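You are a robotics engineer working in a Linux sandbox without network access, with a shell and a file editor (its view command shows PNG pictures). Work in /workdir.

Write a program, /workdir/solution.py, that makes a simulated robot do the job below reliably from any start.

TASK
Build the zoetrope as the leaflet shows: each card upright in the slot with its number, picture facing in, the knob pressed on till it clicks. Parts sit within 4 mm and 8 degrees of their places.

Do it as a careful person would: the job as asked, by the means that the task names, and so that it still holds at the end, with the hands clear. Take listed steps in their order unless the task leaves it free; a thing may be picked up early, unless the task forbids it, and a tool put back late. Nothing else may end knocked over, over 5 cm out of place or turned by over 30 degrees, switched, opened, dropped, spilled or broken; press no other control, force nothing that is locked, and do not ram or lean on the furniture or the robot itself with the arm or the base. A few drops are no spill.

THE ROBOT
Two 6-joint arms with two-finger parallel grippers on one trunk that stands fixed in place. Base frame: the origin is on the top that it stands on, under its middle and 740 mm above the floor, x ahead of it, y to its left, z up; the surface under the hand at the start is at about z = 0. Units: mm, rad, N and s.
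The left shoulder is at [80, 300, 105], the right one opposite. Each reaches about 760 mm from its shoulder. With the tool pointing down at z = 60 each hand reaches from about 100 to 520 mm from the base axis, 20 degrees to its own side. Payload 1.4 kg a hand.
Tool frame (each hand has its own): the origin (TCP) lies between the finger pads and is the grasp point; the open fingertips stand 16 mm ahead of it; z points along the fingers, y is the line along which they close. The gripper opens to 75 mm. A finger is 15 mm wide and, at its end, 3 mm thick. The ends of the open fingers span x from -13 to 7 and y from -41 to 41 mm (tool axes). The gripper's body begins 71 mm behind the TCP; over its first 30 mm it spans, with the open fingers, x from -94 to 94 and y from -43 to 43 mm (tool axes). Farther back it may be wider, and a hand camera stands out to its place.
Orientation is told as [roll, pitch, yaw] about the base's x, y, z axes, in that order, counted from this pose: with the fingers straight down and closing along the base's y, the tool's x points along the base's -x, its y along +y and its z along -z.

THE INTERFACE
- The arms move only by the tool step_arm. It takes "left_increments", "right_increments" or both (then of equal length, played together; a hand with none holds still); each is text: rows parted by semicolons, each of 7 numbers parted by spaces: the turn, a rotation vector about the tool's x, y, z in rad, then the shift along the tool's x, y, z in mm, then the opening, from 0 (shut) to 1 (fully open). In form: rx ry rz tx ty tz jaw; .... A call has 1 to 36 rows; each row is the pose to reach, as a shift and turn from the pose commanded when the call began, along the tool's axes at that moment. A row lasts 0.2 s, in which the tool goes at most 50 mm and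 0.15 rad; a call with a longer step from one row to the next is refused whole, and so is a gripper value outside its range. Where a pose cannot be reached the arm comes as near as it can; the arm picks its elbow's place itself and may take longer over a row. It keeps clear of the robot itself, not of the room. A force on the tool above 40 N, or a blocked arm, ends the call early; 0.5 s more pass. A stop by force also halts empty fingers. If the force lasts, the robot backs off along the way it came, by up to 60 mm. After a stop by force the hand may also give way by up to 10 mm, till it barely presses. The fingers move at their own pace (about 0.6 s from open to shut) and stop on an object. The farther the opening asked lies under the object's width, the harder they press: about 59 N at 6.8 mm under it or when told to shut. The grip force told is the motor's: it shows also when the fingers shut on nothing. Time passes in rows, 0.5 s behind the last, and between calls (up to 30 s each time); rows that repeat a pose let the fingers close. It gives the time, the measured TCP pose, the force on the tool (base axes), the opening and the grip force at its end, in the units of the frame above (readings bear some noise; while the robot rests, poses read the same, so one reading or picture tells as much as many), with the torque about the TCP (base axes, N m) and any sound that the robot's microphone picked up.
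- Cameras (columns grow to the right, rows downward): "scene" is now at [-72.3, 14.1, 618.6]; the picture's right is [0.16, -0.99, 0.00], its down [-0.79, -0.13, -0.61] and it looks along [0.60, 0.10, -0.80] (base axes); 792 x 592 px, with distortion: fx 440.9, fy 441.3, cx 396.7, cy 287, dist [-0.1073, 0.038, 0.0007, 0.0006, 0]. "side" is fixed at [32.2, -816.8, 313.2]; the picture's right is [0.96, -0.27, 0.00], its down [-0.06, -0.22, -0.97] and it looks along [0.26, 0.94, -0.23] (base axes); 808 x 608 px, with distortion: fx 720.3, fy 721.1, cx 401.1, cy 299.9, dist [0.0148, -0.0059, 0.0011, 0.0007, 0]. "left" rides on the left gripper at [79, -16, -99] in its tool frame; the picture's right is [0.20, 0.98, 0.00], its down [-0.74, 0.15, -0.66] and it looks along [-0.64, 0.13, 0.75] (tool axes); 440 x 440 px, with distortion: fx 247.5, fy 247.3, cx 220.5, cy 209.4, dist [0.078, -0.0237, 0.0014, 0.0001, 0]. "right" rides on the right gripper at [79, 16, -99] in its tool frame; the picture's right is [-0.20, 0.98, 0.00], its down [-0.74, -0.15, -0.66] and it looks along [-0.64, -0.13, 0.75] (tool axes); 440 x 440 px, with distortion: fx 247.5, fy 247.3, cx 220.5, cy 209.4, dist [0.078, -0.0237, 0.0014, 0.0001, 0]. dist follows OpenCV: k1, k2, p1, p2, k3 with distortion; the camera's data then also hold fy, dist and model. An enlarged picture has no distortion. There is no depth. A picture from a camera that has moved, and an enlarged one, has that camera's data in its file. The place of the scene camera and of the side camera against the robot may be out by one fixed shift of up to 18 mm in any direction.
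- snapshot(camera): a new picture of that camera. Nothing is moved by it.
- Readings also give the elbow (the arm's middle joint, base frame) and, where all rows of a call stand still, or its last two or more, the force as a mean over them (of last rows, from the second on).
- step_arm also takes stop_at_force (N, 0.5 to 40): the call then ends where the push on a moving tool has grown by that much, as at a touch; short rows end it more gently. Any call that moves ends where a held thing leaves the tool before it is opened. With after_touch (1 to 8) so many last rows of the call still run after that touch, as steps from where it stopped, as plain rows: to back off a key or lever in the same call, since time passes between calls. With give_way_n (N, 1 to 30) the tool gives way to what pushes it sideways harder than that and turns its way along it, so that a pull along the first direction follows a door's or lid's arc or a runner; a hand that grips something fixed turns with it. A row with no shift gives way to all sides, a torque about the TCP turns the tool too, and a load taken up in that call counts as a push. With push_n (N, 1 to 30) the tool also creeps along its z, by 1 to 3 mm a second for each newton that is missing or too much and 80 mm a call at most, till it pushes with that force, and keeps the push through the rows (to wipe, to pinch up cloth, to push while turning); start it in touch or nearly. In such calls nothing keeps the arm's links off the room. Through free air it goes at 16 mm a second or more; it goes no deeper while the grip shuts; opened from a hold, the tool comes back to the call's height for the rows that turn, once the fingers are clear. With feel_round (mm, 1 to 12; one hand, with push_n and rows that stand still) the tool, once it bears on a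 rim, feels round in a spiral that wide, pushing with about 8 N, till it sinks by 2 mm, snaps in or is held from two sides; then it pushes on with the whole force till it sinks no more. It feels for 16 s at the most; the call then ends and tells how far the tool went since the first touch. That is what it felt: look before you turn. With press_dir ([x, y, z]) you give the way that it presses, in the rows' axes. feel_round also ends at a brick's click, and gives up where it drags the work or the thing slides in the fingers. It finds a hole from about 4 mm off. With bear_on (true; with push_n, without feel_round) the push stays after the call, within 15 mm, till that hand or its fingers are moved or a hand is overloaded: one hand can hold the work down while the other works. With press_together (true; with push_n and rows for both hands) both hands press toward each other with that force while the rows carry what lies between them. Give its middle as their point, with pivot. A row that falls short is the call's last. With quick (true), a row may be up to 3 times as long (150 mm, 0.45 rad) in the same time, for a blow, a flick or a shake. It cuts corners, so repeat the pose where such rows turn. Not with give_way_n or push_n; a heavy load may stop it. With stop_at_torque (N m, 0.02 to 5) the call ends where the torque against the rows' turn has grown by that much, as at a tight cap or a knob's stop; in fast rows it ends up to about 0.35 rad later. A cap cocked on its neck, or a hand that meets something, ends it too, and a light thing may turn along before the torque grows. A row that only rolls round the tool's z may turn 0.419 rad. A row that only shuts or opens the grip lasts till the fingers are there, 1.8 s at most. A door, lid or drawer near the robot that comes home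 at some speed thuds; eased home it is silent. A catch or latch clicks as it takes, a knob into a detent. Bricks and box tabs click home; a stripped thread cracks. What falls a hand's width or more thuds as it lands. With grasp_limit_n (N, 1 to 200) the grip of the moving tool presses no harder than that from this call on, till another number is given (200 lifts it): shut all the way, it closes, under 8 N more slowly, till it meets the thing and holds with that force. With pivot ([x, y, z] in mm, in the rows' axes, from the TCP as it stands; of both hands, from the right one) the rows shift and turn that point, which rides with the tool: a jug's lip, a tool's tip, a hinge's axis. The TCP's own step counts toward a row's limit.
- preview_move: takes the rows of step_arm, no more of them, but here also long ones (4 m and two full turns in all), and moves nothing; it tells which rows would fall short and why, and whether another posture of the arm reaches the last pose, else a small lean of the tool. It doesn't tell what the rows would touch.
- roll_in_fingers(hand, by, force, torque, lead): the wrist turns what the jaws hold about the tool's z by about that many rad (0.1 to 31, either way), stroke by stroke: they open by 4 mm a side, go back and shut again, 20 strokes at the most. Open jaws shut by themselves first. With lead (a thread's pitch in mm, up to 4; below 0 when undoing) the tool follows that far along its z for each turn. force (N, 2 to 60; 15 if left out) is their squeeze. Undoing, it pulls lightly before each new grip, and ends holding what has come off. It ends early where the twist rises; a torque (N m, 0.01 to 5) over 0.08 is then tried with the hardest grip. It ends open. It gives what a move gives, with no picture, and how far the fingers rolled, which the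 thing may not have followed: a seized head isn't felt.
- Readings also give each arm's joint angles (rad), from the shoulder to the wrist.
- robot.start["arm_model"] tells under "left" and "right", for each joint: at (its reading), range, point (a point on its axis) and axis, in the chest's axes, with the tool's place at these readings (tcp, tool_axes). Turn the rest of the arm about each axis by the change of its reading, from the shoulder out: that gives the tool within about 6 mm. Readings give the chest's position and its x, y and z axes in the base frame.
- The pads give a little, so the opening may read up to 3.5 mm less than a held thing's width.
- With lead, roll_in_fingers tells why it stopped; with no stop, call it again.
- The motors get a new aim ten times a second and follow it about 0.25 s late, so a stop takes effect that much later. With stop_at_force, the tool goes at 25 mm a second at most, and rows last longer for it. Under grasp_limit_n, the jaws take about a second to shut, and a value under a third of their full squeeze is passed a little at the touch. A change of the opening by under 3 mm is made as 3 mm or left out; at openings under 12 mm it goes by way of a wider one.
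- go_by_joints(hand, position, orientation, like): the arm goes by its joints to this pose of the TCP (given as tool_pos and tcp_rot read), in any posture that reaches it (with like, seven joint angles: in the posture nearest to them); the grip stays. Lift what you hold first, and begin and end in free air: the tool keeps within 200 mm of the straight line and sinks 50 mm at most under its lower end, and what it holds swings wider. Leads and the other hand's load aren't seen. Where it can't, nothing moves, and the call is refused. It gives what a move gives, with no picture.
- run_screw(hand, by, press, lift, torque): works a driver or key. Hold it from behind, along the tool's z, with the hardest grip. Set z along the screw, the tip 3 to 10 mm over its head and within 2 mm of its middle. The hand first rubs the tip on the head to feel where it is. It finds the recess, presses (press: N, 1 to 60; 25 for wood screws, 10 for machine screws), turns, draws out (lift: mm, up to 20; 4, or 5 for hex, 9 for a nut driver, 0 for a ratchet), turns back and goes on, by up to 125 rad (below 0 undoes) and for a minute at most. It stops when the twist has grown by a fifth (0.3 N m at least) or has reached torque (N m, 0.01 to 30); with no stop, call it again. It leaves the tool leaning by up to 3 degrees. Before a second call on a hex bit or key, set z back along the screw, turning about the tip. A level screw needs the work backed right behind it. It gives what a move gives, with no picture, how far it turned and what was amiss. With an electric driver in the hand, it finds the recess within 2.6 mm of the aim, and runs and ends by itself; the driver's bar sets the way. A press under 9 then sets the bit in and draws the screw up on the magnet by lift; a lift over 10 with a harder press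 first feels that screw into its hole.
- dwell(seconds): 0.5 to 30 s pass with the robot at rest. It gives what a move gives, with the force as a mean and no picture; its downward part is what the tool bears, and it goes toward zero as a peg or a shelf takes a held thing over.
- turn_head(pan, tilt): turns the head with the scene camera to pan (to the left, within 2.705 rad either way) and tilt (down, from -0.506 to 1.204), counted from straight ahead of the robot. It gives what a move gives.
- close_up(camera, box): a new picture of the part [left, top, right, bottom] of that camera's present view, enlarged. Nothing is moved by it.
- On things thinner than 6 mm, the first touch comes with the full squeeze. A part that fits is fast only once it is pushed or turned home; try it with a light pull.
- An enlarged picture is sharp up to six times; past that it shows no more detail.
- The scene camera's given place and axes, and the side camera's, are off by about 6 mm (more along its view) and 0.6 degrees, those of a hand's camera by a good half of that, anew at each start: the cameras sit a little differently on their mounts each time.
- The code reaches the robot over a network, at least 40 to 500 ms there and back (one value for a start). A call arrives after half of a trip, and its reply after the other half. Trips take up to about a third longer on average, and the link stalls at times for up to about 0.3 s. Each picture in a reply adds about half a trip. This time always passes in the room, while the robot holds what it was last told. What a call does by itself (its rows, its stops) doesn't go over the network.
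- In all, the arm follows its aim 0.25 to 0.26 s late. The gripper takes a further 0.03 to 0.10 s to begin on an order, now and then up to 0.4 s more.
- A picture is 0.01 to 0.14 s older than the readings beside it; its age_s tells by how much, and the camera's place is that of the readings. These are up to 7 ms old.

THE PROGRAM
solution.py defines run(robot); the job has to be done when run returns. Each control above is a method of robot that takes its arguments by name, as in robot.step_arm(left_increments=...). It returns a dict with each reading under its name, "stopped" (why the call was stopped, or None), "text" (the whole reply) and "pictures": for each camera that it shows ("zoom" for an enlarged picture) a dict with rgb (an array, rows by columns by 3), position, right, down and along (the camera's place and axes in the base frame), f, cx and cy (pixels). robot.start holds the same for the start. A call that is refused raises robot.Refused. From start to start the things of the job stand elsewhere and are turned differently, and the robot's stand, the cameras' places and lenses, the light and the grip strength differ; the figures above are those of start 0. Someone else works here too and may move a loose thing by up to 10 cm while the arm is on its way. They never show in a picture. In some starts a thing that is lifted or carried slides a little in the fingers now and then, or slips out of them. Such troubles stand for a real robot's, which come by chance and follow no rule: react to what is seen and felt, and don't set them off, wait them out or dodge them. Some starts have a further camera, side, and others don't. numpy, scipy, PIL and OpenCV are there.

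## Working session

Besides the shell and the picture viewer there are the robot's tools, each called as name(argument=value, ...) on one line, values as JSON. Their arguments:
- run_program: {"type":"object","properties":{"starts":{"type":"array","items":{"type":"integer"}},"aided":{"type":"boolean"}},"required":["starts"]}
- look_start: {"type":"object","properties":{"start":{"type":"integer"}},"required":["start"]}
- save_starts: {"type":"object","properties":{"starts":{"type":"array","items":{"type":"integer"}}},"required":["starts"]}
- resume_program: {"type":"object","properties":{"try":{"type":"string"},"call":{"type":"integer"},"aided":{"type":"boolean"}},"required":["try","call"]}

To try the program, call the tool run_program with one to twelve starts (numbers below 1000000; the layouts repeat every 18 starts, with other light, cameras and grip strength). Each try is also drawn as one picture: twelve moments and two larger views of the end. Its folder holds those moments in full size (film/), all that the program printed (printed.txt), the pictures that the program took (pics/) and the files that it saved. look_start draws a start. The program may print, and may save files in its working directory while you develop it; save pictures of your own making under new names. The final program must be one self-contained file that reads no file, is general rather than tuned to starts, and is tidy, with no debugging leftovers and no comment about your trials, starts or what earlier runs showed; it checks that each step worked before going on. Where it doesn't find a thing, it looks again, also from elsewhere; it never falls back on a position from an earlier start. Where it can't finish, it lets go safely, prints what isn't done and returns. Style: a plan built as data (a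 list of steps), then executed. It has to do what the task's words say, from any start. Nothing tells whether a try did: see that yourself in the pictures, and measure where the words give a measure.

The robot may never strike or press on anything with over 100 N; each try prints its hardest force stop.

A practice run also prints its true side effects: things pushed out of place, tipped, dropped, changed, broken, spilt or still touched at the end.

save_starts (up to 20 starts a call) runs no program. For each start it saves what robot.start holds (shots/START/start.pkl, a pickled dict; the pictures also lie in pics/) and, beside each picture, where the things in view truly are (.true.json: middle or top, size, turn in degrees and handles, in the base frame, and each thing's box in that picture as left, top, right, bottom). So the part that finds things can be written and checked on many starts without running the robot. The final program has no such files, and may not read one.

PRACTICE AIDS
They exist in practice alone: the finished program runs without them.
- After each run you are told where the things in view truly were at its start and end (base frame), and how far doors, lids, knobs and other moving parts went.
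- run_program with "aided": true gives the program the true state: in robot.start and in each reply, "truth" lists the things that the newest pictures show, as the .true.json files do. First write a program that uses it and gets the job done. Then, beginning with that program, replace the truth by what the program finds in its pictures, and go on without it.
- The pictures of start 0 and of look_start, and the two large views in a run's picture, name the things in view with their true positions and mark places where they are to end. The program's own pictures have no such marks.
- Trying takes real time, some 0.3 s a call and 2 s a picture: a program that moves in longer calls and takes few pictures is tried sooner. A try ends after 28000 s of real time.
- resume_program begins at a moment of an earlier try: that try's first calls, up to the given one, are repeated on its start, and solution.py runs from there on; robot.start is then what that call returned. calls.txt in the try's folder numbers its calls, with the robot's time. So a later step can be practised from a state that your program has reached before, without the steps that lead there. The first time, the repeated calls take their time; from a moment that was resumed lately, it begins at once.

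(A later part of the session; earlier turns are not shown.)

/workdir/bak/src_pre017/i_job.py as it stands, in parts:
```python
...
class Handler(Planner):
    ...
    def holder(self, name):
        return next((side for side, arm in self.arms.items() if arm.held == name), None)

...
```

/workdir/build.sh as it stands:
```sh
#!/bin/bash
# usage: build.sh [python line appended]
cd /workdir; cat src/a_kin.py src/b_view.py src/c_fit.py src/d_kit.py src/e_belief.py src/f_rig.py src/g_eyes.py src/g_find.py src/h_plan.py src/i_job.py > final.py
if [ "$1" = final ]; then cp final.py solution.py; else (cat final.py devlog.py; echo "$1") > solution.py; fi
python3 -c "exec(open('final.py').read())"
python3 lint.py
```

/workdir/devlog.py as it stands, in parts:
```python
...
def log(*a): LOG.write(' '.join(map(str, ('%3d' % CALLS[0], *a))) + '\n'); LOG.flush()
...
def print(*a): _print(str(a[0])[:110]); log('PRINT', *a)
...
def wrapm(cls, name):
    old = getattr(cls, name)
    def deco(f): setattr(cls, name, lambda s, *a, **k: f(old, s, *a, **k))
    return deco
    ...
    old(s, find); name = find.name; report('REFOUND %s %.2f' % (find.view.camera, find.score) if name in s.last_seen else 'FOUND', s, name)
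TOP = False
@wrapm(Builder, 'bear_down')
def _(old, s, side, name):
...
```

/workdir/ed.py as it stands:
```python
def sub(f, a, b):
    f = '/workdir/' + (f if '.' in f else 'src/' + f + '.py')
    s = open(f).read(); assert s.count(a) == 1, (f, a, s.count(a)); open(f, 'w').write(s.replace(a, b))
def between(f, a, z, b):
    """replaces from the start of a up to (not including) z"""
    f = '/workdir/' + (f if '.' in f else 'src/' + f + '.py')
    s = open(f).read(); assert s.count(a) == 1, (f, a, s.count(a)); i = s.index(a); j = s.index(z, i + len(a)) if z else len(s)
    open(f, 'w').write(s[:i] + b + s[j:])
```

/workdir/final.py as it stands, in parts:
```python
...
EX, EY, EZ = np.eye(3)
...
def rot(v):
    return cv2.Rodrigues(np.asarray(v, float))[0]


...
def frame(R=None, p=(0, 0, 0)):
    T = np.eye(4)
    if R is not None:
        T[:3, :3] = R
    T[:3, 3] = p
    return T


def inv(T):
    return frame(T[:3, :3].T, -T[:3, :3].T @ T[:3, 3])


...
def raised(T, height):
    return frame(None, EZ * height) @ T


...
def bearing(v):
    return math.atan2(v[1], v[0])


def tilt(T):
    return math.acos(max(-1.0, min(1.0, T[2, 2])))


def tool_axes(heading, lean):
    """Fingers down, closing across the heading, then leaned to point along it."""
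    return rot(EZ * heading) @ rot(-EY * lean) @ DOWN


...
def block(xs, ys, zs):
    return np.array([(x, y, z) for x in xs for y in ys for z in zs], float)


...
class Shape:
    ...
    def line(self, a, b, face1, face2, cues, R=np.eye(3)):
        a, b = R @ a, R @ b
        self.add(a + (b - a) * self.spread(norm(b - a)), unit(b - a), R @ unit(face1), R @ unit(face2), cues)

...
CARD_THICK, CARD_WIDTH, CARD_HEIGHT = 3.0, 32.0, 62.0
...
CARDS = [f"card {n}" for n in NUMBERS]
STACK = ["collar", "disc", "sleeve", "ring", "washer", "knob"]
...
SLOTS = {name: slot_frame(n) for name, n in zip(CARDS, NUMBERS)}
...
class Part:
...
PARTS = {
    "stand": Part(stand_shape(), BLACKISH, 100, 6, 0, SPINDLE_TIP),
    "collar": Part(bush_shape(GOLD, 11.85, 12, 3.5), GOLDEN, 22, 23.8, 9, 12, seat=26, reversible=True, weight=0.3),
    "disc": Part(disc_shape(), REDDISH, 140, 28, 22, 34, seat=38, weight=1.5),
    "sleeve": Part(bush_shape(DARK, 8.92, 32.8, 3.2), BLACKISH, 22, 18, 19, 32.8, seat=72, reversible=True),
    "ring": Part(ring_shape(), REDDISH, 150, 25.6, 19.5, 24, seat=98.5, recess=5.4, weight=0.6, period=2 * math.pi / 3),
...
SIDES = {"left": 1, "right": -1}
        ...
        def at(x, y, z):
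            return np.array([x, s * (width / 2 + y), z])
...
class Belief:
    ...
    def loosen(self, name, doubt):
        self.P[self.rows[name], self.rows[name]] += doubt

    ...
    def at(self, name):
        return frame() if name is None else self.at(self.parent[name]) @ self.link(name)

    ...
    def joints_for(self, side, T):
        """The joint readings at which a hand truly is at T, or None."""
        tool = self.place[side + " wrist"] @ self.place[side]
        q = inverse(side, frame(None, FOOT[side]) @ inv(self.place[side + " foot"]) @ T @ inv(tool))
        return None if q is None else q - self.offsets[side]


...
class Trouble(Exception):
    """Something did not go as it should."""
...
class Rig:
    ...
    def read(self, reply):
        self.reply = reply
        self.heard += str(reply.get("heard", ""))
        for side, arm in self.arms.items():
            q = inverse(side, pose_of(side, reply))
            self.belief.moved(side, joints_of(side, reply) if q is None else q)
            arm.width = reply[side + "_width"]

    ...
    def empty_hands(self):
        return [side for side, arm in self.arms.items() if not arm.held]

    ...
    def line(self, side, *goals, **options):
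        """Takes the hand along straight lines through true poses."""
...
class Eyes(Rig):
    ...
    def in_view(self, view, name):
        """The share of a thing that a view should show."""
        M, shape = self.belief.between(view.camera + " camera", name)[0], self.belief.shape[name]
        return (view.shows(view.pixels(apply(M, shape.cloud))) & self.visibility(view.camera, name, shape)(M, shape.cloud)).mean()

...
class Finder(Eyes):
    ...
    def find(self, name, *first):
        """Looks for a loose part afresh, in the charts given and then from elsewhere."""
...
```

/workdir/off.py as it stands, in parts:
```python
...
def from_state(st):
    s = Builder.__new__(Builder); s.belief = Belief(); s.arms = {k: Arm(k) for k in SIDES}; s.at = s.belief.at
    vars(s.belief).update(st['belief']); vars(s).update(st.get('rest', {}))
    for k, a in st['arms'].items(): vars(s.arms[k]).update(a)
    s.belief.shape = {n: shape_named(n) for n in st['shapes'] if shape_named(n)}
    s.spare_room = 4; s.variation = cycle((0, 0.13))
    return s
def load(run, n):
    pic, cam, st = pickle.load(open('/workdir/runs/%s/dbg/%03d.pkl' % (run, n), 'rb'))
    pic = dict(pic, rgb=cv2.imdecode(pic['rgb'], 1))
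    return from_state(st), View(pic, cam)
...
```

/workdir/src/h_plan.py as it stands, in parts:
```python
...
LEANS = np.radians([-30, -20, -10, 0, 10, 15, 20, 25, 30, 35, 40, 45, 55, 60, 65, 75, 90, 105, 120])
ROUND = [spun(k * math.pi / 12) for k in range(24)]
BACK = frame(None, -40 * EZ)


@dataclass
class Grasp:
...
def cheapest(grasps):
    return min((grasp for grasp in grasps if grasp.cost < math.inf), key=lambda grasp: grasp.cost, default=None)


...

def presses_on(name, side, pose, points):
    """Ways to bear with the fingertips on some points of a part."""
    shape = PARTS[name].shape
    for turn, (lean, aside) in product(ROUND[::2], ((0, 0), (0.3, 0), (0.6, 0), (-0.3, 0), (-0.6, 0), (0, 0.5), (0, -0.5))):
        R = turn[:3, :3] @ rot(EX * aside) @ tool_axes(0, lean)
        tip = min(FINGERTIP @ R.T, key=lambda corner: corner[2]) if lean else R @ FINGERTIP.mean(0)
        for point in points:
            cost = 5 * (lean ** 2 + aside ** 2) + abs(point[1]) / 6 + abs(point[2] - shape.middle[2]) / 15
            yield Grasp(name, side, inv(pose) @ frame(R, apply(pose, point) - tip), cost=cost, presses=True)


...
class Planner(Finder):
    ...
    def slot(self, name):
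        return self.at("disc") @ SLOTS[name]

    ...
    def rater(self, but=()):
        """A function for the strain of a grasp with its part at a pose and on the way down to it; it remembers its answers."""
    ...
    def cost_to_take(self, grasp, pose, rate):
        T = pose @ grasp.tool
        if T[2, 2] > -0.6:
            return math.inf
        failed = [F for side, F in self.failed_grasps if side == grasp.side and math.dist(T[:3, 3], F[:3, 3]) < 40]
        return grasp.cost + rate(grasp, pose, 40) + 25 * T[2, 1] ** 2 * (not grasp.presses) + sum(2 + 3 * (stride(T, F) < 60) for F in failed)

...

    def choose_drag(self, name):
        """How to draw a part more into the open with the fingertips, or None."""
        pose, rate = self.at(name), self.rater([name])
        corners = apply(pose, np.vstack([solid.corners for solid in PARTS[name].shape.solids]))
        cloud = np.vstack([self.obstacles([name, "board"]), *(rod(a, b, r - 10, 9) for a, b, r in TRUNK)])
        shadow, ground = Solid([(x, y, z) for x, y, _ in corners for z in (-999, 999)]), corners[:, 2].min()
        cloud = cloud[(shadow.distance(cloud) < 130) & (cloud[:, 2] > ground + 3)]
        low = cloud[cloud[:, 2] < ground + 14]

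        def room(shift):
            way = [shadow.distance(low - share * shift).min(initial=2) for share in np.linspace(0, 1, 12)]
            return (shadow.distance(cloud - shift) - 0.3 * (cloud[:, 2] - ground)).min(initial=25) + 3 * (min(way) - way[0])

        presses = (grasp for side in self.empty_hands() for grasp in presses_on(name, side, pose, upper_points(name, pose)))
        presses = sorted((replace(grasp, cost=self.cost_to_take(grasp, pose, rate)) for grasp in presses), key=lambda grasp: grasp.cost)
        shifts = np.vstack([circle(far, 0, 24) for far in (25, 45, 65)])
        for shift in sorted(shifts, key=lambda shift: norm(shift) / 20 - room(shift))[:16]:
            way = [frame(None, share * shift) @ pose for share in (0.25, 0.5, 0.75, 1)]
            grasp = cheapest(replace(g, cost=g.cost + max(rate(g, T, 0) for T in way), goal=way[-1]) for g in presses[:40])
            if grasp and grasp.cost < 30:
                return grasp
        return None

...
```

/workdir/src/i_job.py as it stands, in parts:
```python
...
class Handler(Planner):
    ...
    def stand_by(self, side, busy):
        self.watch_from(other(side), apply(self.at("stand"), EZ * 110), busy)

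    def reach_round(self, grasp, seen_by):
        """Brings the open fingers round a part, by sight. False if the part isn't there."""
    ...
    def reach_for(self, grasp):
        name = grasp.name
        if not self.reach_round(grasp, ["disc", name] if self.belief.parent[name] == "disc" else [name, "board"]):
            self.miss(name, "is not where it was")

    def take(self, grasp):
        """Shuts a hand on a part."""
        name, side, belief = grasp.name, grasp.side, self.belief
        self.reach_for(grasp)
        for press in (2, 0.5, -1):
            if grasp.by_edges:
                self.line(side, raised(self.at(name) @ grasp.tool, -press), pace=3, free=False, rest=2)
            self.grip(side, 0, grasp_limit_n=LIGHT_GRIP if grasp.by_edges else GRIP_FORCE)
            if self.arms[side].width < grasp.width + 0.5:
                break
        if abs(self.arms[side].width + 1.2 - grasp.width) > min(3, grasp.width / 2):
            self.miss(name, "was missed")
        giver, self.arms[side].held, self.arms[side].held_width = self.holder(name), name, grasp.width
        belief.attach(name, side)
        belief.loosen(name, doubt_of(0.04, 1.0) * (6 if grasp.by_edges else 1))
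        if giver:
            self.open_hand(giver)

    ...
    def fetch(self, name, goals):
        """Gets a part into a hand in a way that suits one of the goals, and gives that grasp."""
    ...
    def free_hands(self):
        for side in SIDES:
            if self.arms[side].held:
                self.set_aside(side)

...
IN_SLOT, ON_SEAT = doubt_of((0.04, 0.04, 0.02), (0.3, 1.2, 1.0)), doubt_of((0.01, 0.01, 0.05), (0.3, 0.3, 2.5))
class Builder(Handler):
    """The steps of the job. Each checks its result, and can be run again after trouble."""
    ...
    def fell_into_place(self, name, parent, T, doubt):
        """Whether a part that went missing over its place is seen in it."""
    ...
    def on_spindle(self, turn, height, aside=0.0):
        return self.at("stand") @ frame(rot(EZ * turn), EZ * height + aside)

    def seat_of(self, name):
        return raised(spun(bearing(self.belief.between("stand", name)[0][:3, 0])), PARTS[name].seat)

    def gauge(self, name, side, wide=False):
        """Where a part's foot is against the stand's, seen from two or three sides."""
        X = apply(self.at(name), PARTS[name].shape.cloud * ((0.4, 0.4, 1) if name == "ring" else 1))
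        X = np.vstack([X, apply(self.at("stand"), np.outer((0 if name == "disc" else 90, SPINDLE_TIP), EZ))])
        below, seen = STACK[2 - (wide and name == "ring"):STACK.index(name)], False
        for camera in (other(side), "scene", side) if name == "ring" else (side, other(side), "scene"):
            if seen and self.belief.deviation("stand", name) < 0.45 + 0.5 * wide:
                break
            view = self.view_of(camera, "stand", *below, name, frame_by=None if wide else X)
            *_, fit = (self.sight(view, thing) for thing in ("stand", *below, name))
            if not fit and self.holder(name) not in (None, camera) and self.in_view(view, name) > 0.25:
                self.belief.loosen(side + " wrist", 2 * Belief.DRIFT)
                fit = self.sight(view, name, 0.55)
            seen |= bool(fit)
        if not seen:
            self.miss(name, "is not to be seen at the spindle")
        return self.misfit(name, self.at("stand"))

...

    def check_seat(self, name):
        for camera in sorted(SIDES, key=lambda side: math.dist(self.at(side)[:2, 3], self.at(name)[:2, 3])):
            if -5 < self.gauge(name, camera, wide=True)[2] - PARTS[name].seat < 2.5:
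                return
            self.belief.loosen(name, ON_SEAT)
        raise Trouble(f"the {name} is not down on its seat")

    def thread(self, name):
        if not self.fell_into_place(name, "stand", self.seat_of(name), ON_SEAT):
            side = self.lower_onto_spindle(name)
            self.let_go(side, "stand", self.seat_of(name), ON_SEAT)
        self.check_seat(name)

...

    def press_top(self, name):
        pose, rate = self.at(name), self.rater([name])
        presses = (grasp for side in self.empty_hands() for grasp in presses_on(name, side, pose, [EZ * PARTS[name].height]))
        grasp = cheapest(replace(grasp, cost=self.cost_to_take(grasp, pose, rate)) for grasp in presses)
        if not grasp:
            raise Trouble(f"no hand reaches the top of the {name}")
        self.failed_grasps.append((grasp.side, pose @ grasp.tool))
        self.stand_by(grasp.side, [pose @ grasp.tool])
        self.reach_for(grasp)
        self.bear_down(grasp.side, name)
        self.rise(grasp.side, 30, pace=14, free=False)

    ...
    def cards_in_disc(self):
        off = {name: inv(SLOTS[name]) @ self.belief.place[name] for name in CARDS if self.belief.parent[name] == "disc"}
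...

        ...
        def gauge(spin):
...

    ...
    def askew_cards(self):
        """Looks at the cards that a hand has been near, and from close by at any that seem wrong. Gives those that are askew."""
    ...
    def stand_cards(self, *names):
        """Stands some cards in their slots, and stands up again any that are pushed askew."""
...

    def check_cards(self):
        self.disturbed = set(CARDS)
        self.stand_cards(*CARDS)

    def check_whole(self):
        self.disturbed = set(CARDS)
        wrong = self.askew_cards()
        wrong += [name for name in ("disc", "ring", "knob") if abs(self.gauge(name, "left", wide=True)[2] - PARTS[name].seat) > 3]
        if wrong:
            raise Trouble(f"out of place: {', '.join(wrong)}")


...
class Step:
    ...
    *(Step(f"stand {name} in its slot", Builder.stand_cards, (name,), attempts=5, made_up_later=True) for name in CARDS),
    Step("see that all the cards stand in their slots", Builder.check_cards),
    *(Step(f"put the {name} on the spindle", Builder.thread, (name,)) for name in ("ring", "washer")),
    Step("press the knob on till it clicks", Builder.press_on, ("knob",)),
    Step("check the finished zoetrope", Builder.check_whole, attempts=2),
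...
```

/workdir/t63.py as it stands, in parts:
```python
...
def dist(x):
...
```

View /workdir/v/m.png

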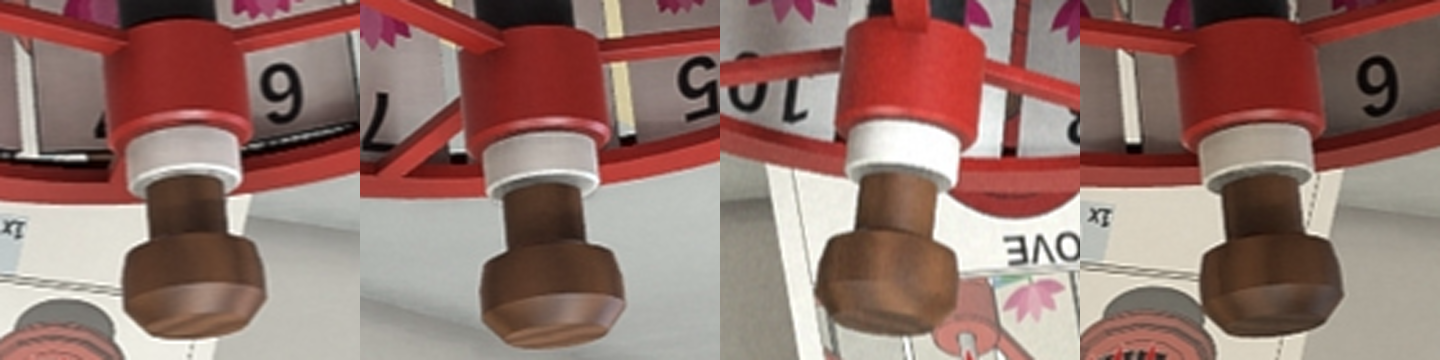

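```bash
cd /workdir && cat t85.py; for r in 020 026 027 028; do python3 t85.py $r | cut -c1-260; done; grep -n "Q_LOW\b.*=\|^def tool_axes" -A3 src/a_kin.py | head -30; sed -n '/def viewpoints/,/^$/p;/def go_to_see/,/^    def /p' src/g_find.py
```

```text
import glob,re,sys
for d in sorted(glob.glob('runs/0*')):
    if d<'runs/'+sys.argv[1]: continue
    try: L=open(d+'/log.txt').read().split('\n')
    except: continue
    k=[i for i,l in enumerate(L) if 'heard: snap' in l]
    if not k: continue
    k=k[0]; j=max(i for i in range(k) if 'rel knob' in L[i]); p=[l for l in L[:k] if 'PICK knob' in l]; g=[l for l in L[:k] if ' grip ' in l]
    o=[]
    for l in L[j:k+3]:
        m=re.search(r'short \[(.*?)\].* F \[(.*?)\]',l)
        if m: o.append('%.0f@%.0f'%(float(m[2].split(',')[2]),float(m[1].split()[2])))
    print(d[5:],p and re.search(r'(left|right).*lean (\d+)',p[-1]).groups(),g[-1].split()[-1],' '.join(o))
020_start41 ('left', '25') 35.2 12@0 16@2 0@-0
020_start43 ('left', '30') 36.9 8@-1 13@1 -1@-1
020_start45 ('left', '30') 36.3 10@1 -1@-0
023_start0 ('left', '30') 35.3 8@1 13@2 -4@0
023_start6 ('right', '45') 32.6 10@1 -2@-0
024_start13 ('right', '30') 37.2 10@1 5@-0
024_start14 ('right', '35') 32.7 10@1 0@-0
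025_start10 ('left', '25') 33.0 14@-1 16@0 5@-1
025_start12 ('right', '35') 34.3 10@0 16@2 0@-0
026_start54 ('left', '30') 35.2 10@0 1@-1
026_start55 ('right', '35') 39.9 12@1 16@2 1@-0
026_start56 ('left', '25') 34.3 10@-0 16@2 0@-0
026_start57 ('left', '25') 32.9 6@0 13@2 3@-0
026_start58 ('right', '55') 39.4 10@0 14@2 14@6 17@10 21@13 25@17 26@21 21@28 21@35 -11@14
026_start60 ('left', '45') 36.5 12@1 15@4 2@-0
026_start64 ('left', '25') 33.7 12@-1 2@-2
026_start65 ('left', '25') 32.3 13@1 -1@-0
027_start58 ('right', '35') 0.0 11@0 11@2 17@3 20@6 5@-5
027_start60 ('left', '55') 0.1 8@0 14@1 17@2 17@6 2@-4
027_start64 ('left', '25') 0.1 10@-0 15@1 17@3 2@-2
028_start59 ('right', '35') 0.1 7@-0 13@1 15@4 2@1
028_start66 ('right', '35') 56.4 10@1 -4@-0
028_start68 ('right', '35') 53.2 12@1 3@-0
028_start69 ('right', '180') 54.1 12@0 14@3 0@-2
028_start70 ('left', '55') 49.7 6@-0 10@2 -4@-1
028_start71 ('right', '35') 51.3 12@-0 15@2 1@-1
026_start54 ('left', '30') 35.2 10@0 1@-1
026_start55 ('right', '35') 39.9 12@1 16@2 1@-0
026_start56 ('left', '25') 34.3 10@-0 16@2 0@-0
026_start57 ('left', '25') 32.9 6@0 13@2 3@-0
026_start58 ('right', '55') 39.4 10@0 14@2 14@6 17@10 21@13 25@17 26@21 21@28 21@35 -11@14
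026_start60 ('left', '45') 36.5 12@1 15@4 2@-0
026_start64 ('left', '25') 33.7 12@-1 2@-2
026_start65 ('left', '25') 32.3 13@1 -1@-0
027_start58 ('right', '35') 0.0 11@0 11@2 17@3 20@6 5@-5
027_start60 ('left', '55') 0.1 8@0 14@1 17@2 17@6 2@-4
027_start64 ('left', '25') 0.1 10@-0 15@1 17@3 2@-2
028_start59 ('right', '35') 0.1 7@-0 13@1 15@4 2@1
028_start66 ('right', '35') 56.4 10@1 -4@-0
028_start68 ('right', '35') 53.2 12@1 3@-0
028_start69 ('right', '180') 54.1 12@0 14@3 0@-2
028_start70 ('left', '55') 49.7 6@-0 10@2 -4@-1
028_start71 ('right', '35') 51.3 12@-0 15@2 1@-1
027_start58 ('right', '35') 0.0 11@0 11@2 17@3 20@6 5@-5
027_start60 ('left', '55') 0.1 8@0 14@1 17@2 17@6 2@-4
027_start64 ('left', '25') 0.1 10@-0 15@1 17@3 2@-2
028_start59 ('right', '35') 0.1 7@-0 13@1 15@4 2@1
028_start66 ('right', '35') 56.4 10@1 -4@-0
028_start68 ('right', '35') 53.2 12@1 3@-0
028_start69 ('right', '180') 54.1 12@0 14@3 0@-2
028_start70 ('left', '55') 49.7 6@-0 10@2 -4@-1
028_start71 ('right', '35') 51.3 12@-0 15@2 1@-1
028_start59 ('right', '35') 0.1 7@-0 13@1 15@4 2@1
028_start66 ('right', '35') 56.4 10@1 -4@-0
028_start68 ('right', '35') 53.2 12@1 3@-0
028_start69 ('right', '180') 54.1 12@0 14@3 0@-2
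028_start70 ('left', '55') 49.7 6@-0 10@2 -4@-1
028_start71 ('right', '35') 51.3 12@-0 15@2 1@-1
82:def tool_axes(heading, lean):
83-    """Fingers down, closing across the heading, then leaned to point along it."""
84-    return rot(EZ * heading) @ rot(-EY * lean) @ DOWN
85-
--
92:Q_LOW = np.array([-2.58, -1.535, 0.035, -1.535, -1.535, -2.059])
93-Q_HIGH = np.array([2.58, 2.059, 3.054, 1.535, 1.535, 2.059])
94-STIFFNESS = np.array([80, 80, 80, 10, 10, 10]) * 1000.0     # N mm a radian
95-LATENESS = np.array([0, 0, 0, 0.47, 0.47, 0.47])            # rows by which the wrist trails the rest
    def viewpoints(self, sides, point, turns, dips, distances):
        """Hands and poses in which their cameras look at a point through the gap between the fingers."""
        poses = []
        for side, turn, dip, far in product(sides, turns, dips, distances):
            R = tool_axes(bearing(point - FOOT[side]) + turn, math.pi / 2 - dip - 0.8)
            sight = unit((-math.sin(0.8), 0.115 * SIDES[side], math.cos(0.8)))
            poses.append((side, frame(R, point - R @ (far * sight + self.belief.place[side + " camera"][:3, 3]))))
        return poses

    def go_to_see(self, name):
        """Takes an empty hand to where its camera has a good view of a part. Gives that hand."""
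        shape, pose, things = PARTS[name].shape, self.at(name), self.things((name, "board"))
        point, cloud = apply(pose, shape.middle), self.obstacles(["board"])

        def cost(side, T):
            eye = apply(T, self.belief.place[side + " camera"][:3, 3])
            hidden = [solid.hides(apply(inv(F) @ pose, shape.cloud), apply(inv(F), eye), 1.0) for F, body in things for solid in body.solids]
            facing = abs(unit(eye - point) @ pose[:3, 0]) if name in CARDS else 0.0
            return self.strain(side, T, FULL_OPENING, cloud) + 8 * np.any(hidden, 0).mean() - 6 * min(facing, 0.6) + math.dist(eye, point) / 100

        poses = self.viewpoints(self.empty_hands(), point, np.linspace(-1.8, 1.8, 7), (0.5, 0.7, 1.0, 1.3), (250, 310, 380))
        return self.travel_to_best(poses, cost)

    def examine_closely(self, name):
```

```bash
cd /workdir && python3 - <<'E'
from ed import *
sub('src/h_plan.py','''def presses_on(name, side, pose, points):
    """Ways to bear with the fingertips on some points of a part."""
    shape = PARTS[name].shape
    for turn, (lean, aside) in product(ROUND[::2], ((0, 0), (0.3, 0), (0.6, 0), (-0.3, 0), (-0.6, 0), (0, 0.5), (0, -0.5))):
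''','''def nudges_of(name, side):
    """Ways to hold the fingertips 4 mm behind the top of a card, to push it inward."""
    fingertips = np.linspace(block((-6.7, 5.4), (-2.8, 2.8), [17.2]), block((-30.4, 5.4), (-7.7, 7.7), [-10]), 28).reshape(-1, 3)
    for turn, lean, roll in product(ROUND, LEANS[3:11], np.radians(range(-90, 91, 30))):
        R = turn[:3, :3] @ tool_axes(0, lean) @ rot(EZ * roll)
        X = fingertips @ R.T
        level = X[:, 2].min() + 7
        x, y, _ = min(X[X[:, 2] < level], key=lambda point: point[0])
        overhang = x - X[X[:, 2] < level + 6, 0].min()
        yield Grasp(name, side, frame(R, (CARD_THICK / 2 + 4 - x, -y, CARD_HEIGHT - level)), cost=2 * lean ** 2 + overhang, presses=True)


def presses_on(name, side, pose, points):
    """Ways to bear with the fingertips on some points of a part."""
    shape = PARTS[name].shape
    for turn, (lean, aside) in product(ROUND[::2], ((0, 0), (0.3, 0), (0.6, 0), (-0.3, 0), (-0.6, 0), (0, 0.5), (0, -0.5))):
''')
E
./build.sh "" ; cat > t91.py <<'E'
exec(open('/workdir/off.py').read())
for run in ('028_start62','026_start60','026_start64','028_start67'):
    s=from_state(pickle.load(open('runs/%s/state_20.pkl'%run,'rb'))); print(run, s.at('stand')[:3,3])
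    for n in CARDS:
        t=time.time(); old=s.belief.place[n]; s.belief.place[n]=SLOTS[n]@frame(rot(EY*0.08)); pose=s.at(n); rate=s.rater([n]); out=[]
        for side in SIDES:
            g=cheapest(replace(g,cost=s.cost_to_take(g,pose,rate)) for g in nudges_of(n,side))
            out.append('%s -'%side[0] if not g else '%s %.1f tilt %.0f y·n %.1f q%s'%(side[0],g.cost,180-math.degrees(tilt(pose@g.tool)),abs(g.tool[0,1]),s.belief.joints_for(side,pose@g.tool)[3:]))
        s.belief.place[n]=old
        print('  %4.0f'%math.degrees(bearing(pose[:3,0])),' | '.join(out),'%.1fs'%(time.time()-t))
E
python3 t91.py
```

```text
unused global nudges_of
unused nudges_of
2563 lines; longest 152
028_start62 [359.   26.3   9.8]
  -150 l 2.5 tilt 28 y·n 0.8 q[ 0.9  0.3 -0.5] | r 2.4 tilt 29 y·n 0.9 q[ 0.7 -0.1  0.7] 2.2s
  -180 l 2.3 tilt 34 y·n 0.9 q[ 0.7  0.2 -0.3] | r 2.3 tilt 33 y·n 0.9 q[ 0.6 -0.2  0.2] 2.1s
   150 l 2.5 tilt 35 y·n 0.8 q[ 0.7  0.3 -0.6] | r 2.6 tilt 31 y·n 0.7 q[ 0.7 -0.3  0.6] 2.0s
   120 l 2.4 tilt 30 y·n 0.9 q[ 0.8 -0.2  0.8] | r 3.4 tilt 30 y·n 0.0 q[ 0.9 -0.4  0.9] 1.7s
    90 l 2.3 tilt 34 y·n 0.9 q[ 0.7 -0.3  0.2] | r 6.0 tilt 33 y·n 0.1 q[ 0.9 -0.4  0.5] 1.4s
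    60 l 2.6 tilt 32 y·n 0.7 q[ 0.8 -0.3  0.7] | r 8.0 tilt 35 y·n 0.0 q[0.7 0.1 0.1] 1.2s
    30 l 3.4 tilt 30 y·n 0.0 q[ 0.9 -0.4  0.9] | r 8.0 tilt 36 y·n 0.5 q[0.8 0.2 0.1] 1.0s
     0 l 5.4 tilt 39 y·n 0.3 q[ 1.  -0.6  0.3] | r 5.5 tilt 39 y·n 0.3 q[ 0.9  0.5 -0.5] 1.0s
   -30 l 6.9 tilt 31 y·n 0.1 q[ 1.  -0.3  0.2] | r 3.4 tilt 36 y·n 0.7 q[ 0.9  0.5 -0.4] 1.1s
   -60 l 6.7 tilt 31 y·n 0.1 q[ 0.9  0.2 -0.2] | r 2.6 tilt 32 y·n 1.0 q[ 0.8  0.3 -0.2] 1.3s
   -90 l 4.6 tilt 40 y·n 0.0 q[ 1.1  0.6 -0.5] | r 2.3 tilt 33 y·n 0.9 q[ 0.6  0.2 -0.5] 1.6s
  -120 l 3.1 tilt 37 y·n 0.7 q[ 0.9  0.5 -0.3] | r 2.5 tilt 35 y·n 0.8 q[ 0.6  0.3 -0.7] 1.8s
026_start60 [ 362.1 -172.9    9.8]
    42 l 3.7 tilt 42 y·n 0.7 q[ 0.7 -0.3  0.8] | r 4.8 tilt 21 y·n 0.0 q[ 1.  -0.1  0.2] 1.0s
    12 l 8.7 tilt 38 y·n 0.4 q[ 0.7 -0.1  1.6] | r 5.0 tilt 21 y·n 0.0 q[ 1.1  0.2 -0.1] 0.8s
   -18 l - | r 4.0 tilt 35 y·n 0.0 q[ 1.2  0.6 -0.4] 0.9s
   -48 l - | r 2.9 tilt 25 y·n 0.0 q[ 1.   0.4 -0.8] 1.1s
   -78 l - | r 2.4 tilt 23 y·n 0.8 q[ 1.   0.4 -0.3] 1.1s
  -108 l 13.8 tilt 36 y·n 0.7 q[ 0.8 -0.1 -1.7] | r 2.2 tilt 28 y·n 1.0 q[ 0.8  0.2 -0.4] 1.3s
  -138 l 5.7 tilt 40 y·n 0.0 q[ 0.8  0.4 -1.2] | r 2.4 tilt 29 y·n 0.9 q[ 0.9  0.3 -0.7] 1.3s
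  -168 l 3.3 tilt 42 y·n 0.9 q[ 0.7  0.1 -0.4] | r 2.5 tilt 29 y·n 0.9 q[ 0.9 -0.1  0.9] 1.5s
   162 l 2.8 tilt 34 y·n 0.9 q[ 0.8  0.1 -0.5] | r 2.2 tilt 23 y·n 1.0 q[ 0.9 -0.   0.5] 1.7s
   132 l 2.8 tilt 35 y·n 0.8 q[ 0.7  0.2 -0.8] | r 2.3 tilt 23 y·n 0.8 q[ 1.  -0.3  0.4] 1.8s
   102 l 2.8 tilt 35 y·n 0.9 q[ 0.7 -0.2  0.8] | r 2.6 tilt 32 y·n 0.7 q[ 1.  -0.4  0.2] 1.6s
    72 l 3.0 tilt 43 y·n 0.9 q[ 0.5 -0.1  0.6] | r 3.4 tilt 30 y·n 0.0 q[ 1.1 -0.5  0.5] 1.3s
026_start64 [357.4 230.5  10.9]
   -76 l 2.9 tilt 25 y·n 0.0 q[ 1.1  0.3 -0.6] | r 3.2 tilt 42 y·n 0.9 q[ 0.5 -0.  -0.7] 1.2s
  -106 l 2.4 tilt 27 y·n 0.7 q[ 1.   0.3 -0.3] | r 3.0 tilt 40 y·n 0.7 q[ 0.5  0.3 -0.7] 1.5s
  -136 l 2.2 tilt 23 y·n 0.8 q[ 1.   0.2 -0.6] | r 3.2 tilt 40 y·n 0.7 q[ 0.6 -0.3  0.7] 1.6s
  -166 l 2.4 tilt 24 y·n 1.0 q[ 1.   0.1 -0.7] | r 3.5 tilt 42 y·n 0.9 q[0.5 0.  0.6] 1.5s
   164 l 2.7 tilt 35 y·n 0.8 q[ 0.8  0.  -0.9] | r 6.2 tilt 40 y·n 0.0 q[ 0.5 -0.   1.6] 1.3s
   134 l 2.4 tilt 33 y·n 0.9 q[ 0.8 -0.1  0.5] | r - 1.2s
   104 l 2.3 tilt 28 y·n 1.0 q[ 0.9 -0.3  0.2] | r - 1.2s
    74 l 2.6 tilt 27 y·n 0.7 q[ 1.  -0.4  0.4] | r - 1.1s
    44 l 3.2 tilt 25 y·n 0.0 q[ 1.1 -0.4  0.6] | r - 1.0s
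    14 l 4.5 tilt 23 y·n 0.0 q[ 1.1 -0.4  0.3] | r - 0.9s
   -16 l 4.9 tilt 15 y·n 0.0 q[ 1.1 -0.1  0. ] | r - 0.9s
   -46 l 4.3 tilt 23 y·n 0.0 q[ 1.1  0.3 -0.3] | r 4.0 tilt 41 y·n 0.7 q[ 0.6  0.2 -0.9] 1.0s
028_start67 [306.9 -20.5  11.1]
   133 l 2.5 tilt 35 y·n 0.8 q[ 0.6  0.1 -0.8] | r 2.7 tilt 32 y·n 0.7 q[ 0.9 -0.4  0.4] 2.1s
   103 l 2.4 tilt 29 y·n 0.9 q[ 0.8 -0.3  0.6] | r 3.5 tilt 30 y·n 0.0 q[ 1.1 -0.5  0.6] 1.8s
    73 l 2.3 tilt 28 y·n 1.0 q[ 0.8 -0.2  0.4] | r 5.5 tilt 21 y·n 0.0 q[ 1.1 -0.1  0.3] 1.7s
    43 l 2.6 tilt 31 y·n 0.7 q[ 0.8 -0.4  0.6] | r 5.9 tilt 26 y·n 0.0 q[ 0.9 -0.  -0.1] 1.4s
    13 l 3.5 tilt 30 y·n 0.0 q[ 1.  -0.5  0.8] | r 5.1 tilt 23 y·n 0.0 q[ 1.1  0.3 -0.4] 1.3s
   -17 l 5.9 tilt 33 y·n 0.1 q[ 1.  -0.4  0.5] | r 3.1 tilt 25 y·n 0.0 q[ 1.   0.4 -0.8] 1.3s
   -47 l 7.2 tilt 25 y·n 0.0 q[ 1.1 -0.   0.1] | r 2.5 tilt 32 y·n 0.7 q[ 0.8  0.4 -0.5] 1.5s
   -77 l 6.3 tilt 32 y·n 0.3 q[ 1.   0.3 -0.1] | r 2.2 tilt 28 y·n 1.0 q[ 0.8  0.2 -0.3] 1.6s
  -107 l 3.9 tilt 35 y·n 0.0 q[ 1.   0.5 -0.7] | r 2.3 tilt 30 y·n 0.9 q[ 0.8  0.3 -0.6] 1.8s
  -137 l 2.8 tilt 32 y·n 0.7 q[ 0.9  0.4 -0.4] | r 2.6 tilt 35 y·n 0.7 q[ 0.7 -0.2  0.8] 2.0s
  -167 l 2.3 tilt 28 y·n 1.0 q[ 0.9  0.2 -0.2] | r 2.3 tilt 33 y·n 0.9 q[ 0.7 -0.1  0.5] 2.1s
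   163 l 2.3 tilt 33 y·n 0.9 q[ 0.7  0.  -0.5] | r 2.3 tilt 28 y·n 1.0 q[ 0.8 -0.3  0.2] 2.3s
```

```bash
cd /workdir && cat > t92.py <<'E'
import re,sys,glob,numpy as np,math
num=r'(-?\d+\.?\d*(?:e[-+]\d+)?)'
S=dict(collar=(5,26,11),disc=(6,38,70),sleeve=(7,72,11),ring=(21,98.5,75),washer=(22,122.5,9),knob=(23,130.5,12))
for n,(k,seat,r) in S.items():
    o=[]
    for d in sorted(sum((glob.glob('runs/%s_*'%a) for a in sys.argv[1:]),[])):
        try: L=open(d+'/log.txt').read().split('\n')
        except: continue
        last=None
        for l in L:
            if ' rel '+n in l: last=[float(x) for x in re.findall(num,l.split(n)[1])]
            if 'SAVED %d '%k in l and last: o.append('%.1f+%.1f'%(last[2]-seat,r*math.radians(math.hypot(*last[3:5]))))
    print(n,' '.join(o))
E
python3 t92.py 026 027 028; sed -n '/def settle(/,/^    def /p;/    def find(/,/^    def /p' src/g_find.py
```

```text
collar 0.2+0.0 -0.4+0.0 -0.4+0.0 0.0+0.0 -0.5+0.1 0.2+0.0 -0.5+0.1 -0.5+0.0 -0.3+0.1 -0.6+0.1 -0.7+0.0 -0.4+0.1 -0.5+0.1 -0.6+0.1 -0.2+0.1 -0.3+0.1 -0.7+0.0 -0.3+0.1 -0.1+0.0 -0.3+0.1
disc 0.0+0.2 0.5+0.0 0.2+0.2 0.2+0.2 0.3+0.2 0.2+0.1 0.1+0.0 0.3+0.1 0.2+0.2 0.2+0.2 0.3+0.0 0.1+0.0 0.2+0.3 0.0+0.2 0.2+0.3 0.1+0.2 0.1+0.3 0.0+0.2 0.6+0.2 0.0+0.0
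sleeve -1.2+0.0 -1.1+0.0 -1.2+0.0 -1.3+0.0 -1.0+0.1 -0.9+0.1 -1.1+0.0 -2.0+0.1 -0.8+0.0 -1.1+0.0 0.0+0.0 -1.2+0.0 -0.6+0.0 -1.4+0.0 -0.7+0.1 -1.2+0.0 -1.3+0.0 -1.3+0.1 -1.0+0.0 -0.8+0.0
ring 0.3+0.4 -0.2+0.9 -0.2+0.1 0.1+1.5 0.2+0.4 1.6+2.6 -2.8+0.8 0.3+0.4 28.3+12.4 0.0+0.3 0.3+0.1 -0.3+0.3 2.3+2.3 2.1+2.3 1.2+0.5 1.8+2.5 2.3+2.4 1.9+2.8 0.0+0.1 -0.3+0.3
washer -0.4+0.0 -0.5+0.0 0.0+0.0 0.0+0.0 -0.3+0.0 0.2+0.0 -0.1+0.0 -0.2+0.0 0.1+0.0 -0.3+0.0 -0.4+0.0 2.5+0.1 1.9+0.1 0.0+0.0 2.2+0.0 1.7+0.0 2.1+0.1 -0.4+0.0 -0.1+0.0
knob 0.3+0.0 0.9+0.0 0.5+0.0 0.1+0.1 0.4+0.1 1.3+0.0 2.3+0.0 0.1+0.0 0.2+0.1 1.2+0.1 0.2+0.1 2.6+0.1 1.7+0.3 1.0+0.0 2.2+0.1 0.9+0.0 0.6+0.1 0.8+0.0 0.7+0.0
    def settle(self, find):
        """Enters a thing that was found into the belief."""
        name, T, view = find.name, find.pose, find.view
        shape, R, eye = PARTS[name].shape, T[:3, :3], self.at(view.camera + " camera")[:3, 3]
        askew = np.cross(R @ np.round(R[2] ** 5), EZ)
        level = np.abs(R[2]).max() > math.cos(0.06)
        laid = self.lay(name, rot(askew) @ R if level else R, apply(T, mark_of(name)), eye)
        middle = apply(laid, shape.middle)
        propped = name in self.last_seen and view.camera != "scene" and T[2, 3] > laid[2, 3] + 4
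        sure = level and name != "washer" and not propped and self.ground(middle, 12) == self.floor(middle, -12)
        lean, A = 0.01 + 0.02 * (name in CARDS) if level else 2 / shape.radius, adjoint(frame(laid[:3, :3].T))
        doubt = A @ doubt_of((lean, lean, 0.05), (5, 5, 0.3 if sure else 5)) @ A.T
        self.belief.put(name, "board", inv(self.at("board")) @ (T if propped else laid), doubt, shape)
        self.sight(view, name)
        if middle[2] > self.ground(middle) > self.floor(middle):
            self.belief.attach(name, "disc")

    def search(self, name, charts):
    def find(self, name, *first):
        """Looks for a loose part afresh, in the charts given and then from elsewhere."""
        charts, sure = chain(first, self.charts(self.expected(name))), False
        while not sure:
            self.belief.shape.pop(name, None)
            find = self.search(name, charts)
            self.settle(find)
            plain = name not in self.last_seen or bool(PARTS[name].shape.pattern)
            sure = plain or find.score > 0.75
            if not (plain or sure and tilt(self.at(name)) < 0.2):
                with suppress(Trouble):
                    sure |= self.look_closer(name)
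        self.last_seen.pop(name, None)
        self.face(bearing(self.at("stand")[:3, 3]))

    def find_board(self):
```

```bash
cd /workdir && python3 - <<'E'
from ed import *
f='src/i_job.py'
sub('src/h_plan.py','''    """Ways to hold the fingertips 4 mm behind the top of a card, to push it inward."""''','''    """Ways to hold the fingertips behind the top of a card in the disc, ready to push it inward."""''')
sub('src/h_plan.py','''        yield Grasp(name, side, frame(R, (CARD_THICK / 2 + 4 - x, -y, CARD_HEIGHT - level)), cost=2 * lean ** 2 + overhang, presses=True)
''','''        tool = SLOTS[name] @ frame(R, (CARD_THICK / 2 + NUDGE - x, -y, CARD_HEIGHT - level))
        yield Grasp("disc", side, tool, cost=2 * lean ** 2 + overhang, presses=True)
''')
sub('src/h_plan.py','''BACK = frame(None, -40 * EZ)
''','''BACK = frame(None, -40 * EZ)
NUDGE = 9.0                     # from behind a leaning card to the back of an upright one
''')
sub('src/h_plan.py','''    def choose_drag(self, name):''','''    def choose_touch(self, name, touches):
        """The best of some ways to put the fingertips to a part."""
        rate = self.rater([name])
        grasp = cheapest(replace(grasp, cost=self.cost_to_take(grasp, self.at(grasp.name), rate)) for grasp in touches)
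        if not grasp:
            raise Trouble(f"no fingertip reaches the {name}")
        return grasp

    def choose_drag(self, name):''')
sub(f,'''            if not fit and self.holder(name) not in (None, camera) and self.in_view(view, name) > 0.25:''','''            if not fit and name == "ring" and self.holder(name) not in (None, camera) and self.in_view(view, name) > 0.25:''')
between(f,'''    def check_seat(self, name):''','''    def thread(self, name):''','''    def seated(self, name):
        """Whether a part on the spindle is down on its seat all round."""
        for camera in sorted(SIDES, key=lambda side: math.dist(self.at(side)[:2, 3], self.at(name)[:2, 3])):
            height = self.gauge(name, camera, wide=True)[2] - PARTS[name].seat
            if -5 < height < 2.8 - tilt(self.belief.place[name]) * PARTS[name].patch / 2:
                return True
            for part in STACK[2:STACK.index(name)] + [name]:
                self.belief.loosen(part, ON_SEAT)
        return False

    def check_seat(self, name):
        if not self.seated(name):
            raise Trouble(f"the {name} is not down on its seat")

''')
between(f,'''    def press_top(self, name):''','''        self.reach_for(grasp)
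        self.bear_down''','''    def press_top(self, name):
        pose, top = self.at(name), EZ * PARTS[name].height
        grasp = self.choose_touch(name, (grasp for side in self.empty_hands() for grasp in presses_on(name, side, pose, [top])))
        self.failed_grasps.append((grasp.side, pose @ grasp.tool))
        self.stand_by(grasp.side, [pose @ grasp.tool])
''')
between(f,'''    def check_cards(self):''','''    def check_whole(self):''','''    def tip_back(self, name):
        """Pushes the top of a card that leans outward till it is upright."""
        grasp = self.choose_touch(name, (grasp for side in self.empty_hands() for grasp in nudges_of(name, side)))
        side = grasp.side
        self.failed_grasps.append((side, self.at("disc") @ grasp.tool))
        self.stand_by(side, [self.at("disc") @ grasp.tool])
        if not self.reach_round(grasp, ["disc"]):
            raise Trouble(f"the disc is not to be seen from over the {name}")
        start = self.at("disc") @ grasp.tool
        self.line(side, frame(None, -(NUDGE + 1) * self.slot(name)[:3, 0]) @ start, pace=2, free=False, rest=2)
        self.line(side, start, raised(start, 35), pace=10, free=False, rest=1)
        self.failed_grasps.pop()

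    def check_cards(self):
        """Sees that all cards are in their slots and that none leans outward, where the ring would land on it."""
        for _ in range(6):
            for side in sorted(SIDES, key=lambda side: -math.dist(self.at(side)[:2, 3], self.at("stand")[:2, 3])):
                self.stand_by(side, [self.at(side)])
            self.disturbed = set(CARDS)
            if self.askew_cards() or self.cards_in_disc() != CARDS:
                self.stand_cards(*CARDS)
                continue
            leaning = [name for name in CARDS if (inv(SLOTS[name]) @ self.belief.place[name])[0, 2] > 0.032]
            if not leaning:
                return
            for name in leaning:
                self.tip_back(name)
        raise Trouble("the cards don't stay upright")

    def cap_cards(self, name):
        """Puts the ring over the cards' tops. If they have held it up, it is laid aside while they are seen to again."""
        if name in self.last_seen and not self.fell_into_place(name, "stand", self.seat_of(name), ON_SEAT):
            self.find(name)
        if self.belief.parent[name] == "stand" and self.seated(name):
            return
        if math.dist(self.at(name)[:2, 3], self.at("stand")[:2, 3]) < PARTS[name].patch:
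            self.disturbed = set(CARDS)
            self.fetch(name, [self.on_spindle(bearing(turn[:3, 0]), PARTS[name].seat) for turn in ROUND])
        if self.disturbed:
            self.free_hands()
            self.check_cards()
        self.thread(name)

''')
sub(f,'''    Step("see that all the cards stand in their slots", Builder.check_cards),
    *(Step(f"put the {name} on the spindle", Builder.thread, (name,)) for name in ("ring", "washer")),
''','''    Step("see that all the cards stand upright in their slots", Builder.check_cards),
    Step("put the ring over the cards", Builder.cap_cards, ("ring",)),
    Step("put the washer on the spindle", Builder.thread, ("washer",)),
''')
sub('devlog.py','''TOP = False
''','''TOP = False; NOTIP = [0]; PULL = []
@wrapm(Builder, 'tip_back')
def _(old, s, name): log('TIP', name, 'bearing %.0f' % math.degrees(bearing(s.slot(name)[:3, 0]))); old(s, name)
@wrapm(Handler, 'put_down')
def _(old, s, side, goal): log('PUTDOWN', side, s.arms[side].held, goal[:3, 3]); old(s, side, goal)
''')
E
grep -n "SKEW" sum.sh; sed -i 's/SKEW/SKEW\\|TIP\\|PUTDOWN/' sum.sh; cat sum.sh; grep -n "SAVED 19\|SAVED 20" runs/028_start{62,59,69}/log.txt; sed -n 500,508p runs/028_start62/calls.txt | cut -c1-80; ./build.sh "RESUME, FIRST = '/workdir/runs/028_start59/state_19.pkl', 20"
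```

```text
2:for d in "$@"; do echo "== $d"; grep "PRINT\|heard\|CRASH\|STOPPED\|REFUSED\|DRAG\|MEET\|REFOUND\|CLOSER\|SKEW\| END" $d/log.txt | sed "s/ \['stopped.*//; s/  */ /g" | cut -c1-${W:-120}; done
#!/bin/bash
for d in "$@"; do echo "== $d"; grep "PRINT\|heard\|CRASH\|STOPPED\|REFUSED\|DRAG\|MEET\|REFOUND\|CLOSER\|SKEW\|TIP\|PUTDOWN\| END" $d/log.txt | sed "s/ \['stopped.*//; s/  */ /g" | cut -c1-${W:-120}; done
runs/028_start62/log.txt:1013:503 SAVED 19 real 1469 sim 643 cpu 71
runs/028_start62/log.txt:1061:506 SAVED 20 real 1475 sim 643 cpu 73
runs/028_start59/log.txt:962:482 SAVED 19 real 1577 sim 754 cpu 68
runs/028_start59/log.txt:1010:485 SAVED 20 real 1583 sim 754 cpu 71
runs/028_start69/log.txt:1041:544 SAVED 19 real 1709 sim 794 cpu 77
runs/028_start69/log.txt:1090:547 SAVED 20 real 1714 sim 794 cpu 79
500 642.9 s step_arm
501 643.1 s close_up
502 643.4 s close_up
503 643.6 s close_up
504 644.9 s close_up
505 645.2 s close_up
506 645.5 s close_up
507 653.2 s step_arm
508 656.9 s step_arm
2617 lines; longest 152
```

resume_program(try="028_start59", call=482, aided=true)

```text
start 59: the program ran to its end; ended at 957 s after 108 calls; force stops 0; side effects: none; picture: runs/029_start59/film.png
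truly, at the start (base frame, mm): bearing collar middle [204.0, 230.0, 16.0], turned 178.0 degrees; slotted disc middle [242.0, 418.0, 27.0], turned 13.0 degrees; spacer sleeve middle [498.0, 348.0, 26.0], turned 100.0 degrees; picture card middle [260.0, -105.0, 41.0], turned -90.0 degrees; picture card middle [260.0, -177.0, 41.0], turned -90.0 degrees; picture card middle [260.0, -249.0, 41.0], turned -90.0 degrees; picture card middle [260.0, -321.0, 41.0], turned -90.0 degrees; picture card middle [355.0, -105.0, 41.0], turned -90.0 degrees; picture card middle [355.0, -177.0, 41.0], turned -90.0 degrees; picture card middle [355.0, -249.0, 41.0], turned -90.0 degrees; picture card middle [355.0, -321.0, 41.0], turned -90.0 degrees; picture card middle [450.0, -105.0, 41.0], turned -90.0 degrees; picture card middle [450.0, -177.0, 41.0], turned -90.0 degrees; picture card middle [450.0, -249.0, 41.0], turned -90.0 degrees; picture card middle [450.0, -321.0, 41.0], turned -90.0 degrees; top ring middle [435.0, 220.0, 22.0], turned -90.0 degrees
truly, at the end (base frame, mm): bearing collar middle [360.0, 30.0, 42.0], turned 134.0 degrees; slotted disc middle [360.0, 30.0, 65.0], turned 120.0 degrees; spacer sleeve middle [360.0, 30.0, 98.0], turned -96.0 degrees; picture card middle [419.0, 65.0, 83.0], turned -60.0 degrees; picture card middle [294.0, 30.0, 83.0], turned 90.0 degrees; picture card middle [395.0, -28.0, 83.0], turned -150.0 degrees; picture card middle [326.0, 89.0, 83.0], turned 30.0 degrees; picture card middle [327.0, -29.0, 83.0], turned 150.0 degrees; picture card middle [360.0, 99.0, 83.0], turned 0.0 degrees; picture card middle [420.0, -3.0, 83.0], turned -120.0 degrees; picture card middle [303.0, -3.0, 83.0], turned 120.0 degrees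; picture card middle [361.0, -36.0, 83.0], turned -180.0 degrees; picture card middle [301.0, 64.0, 83.0], turned 61.0 degrees; picture card middle [428.0, 31.0, 83.0], turned -90.0 degrees; picture card middle [394.0, 90.0, 83.0], turned -30.0 degrees; top ring middle [360.0, 30.0, 120.0], turned -120.0 degrees
```

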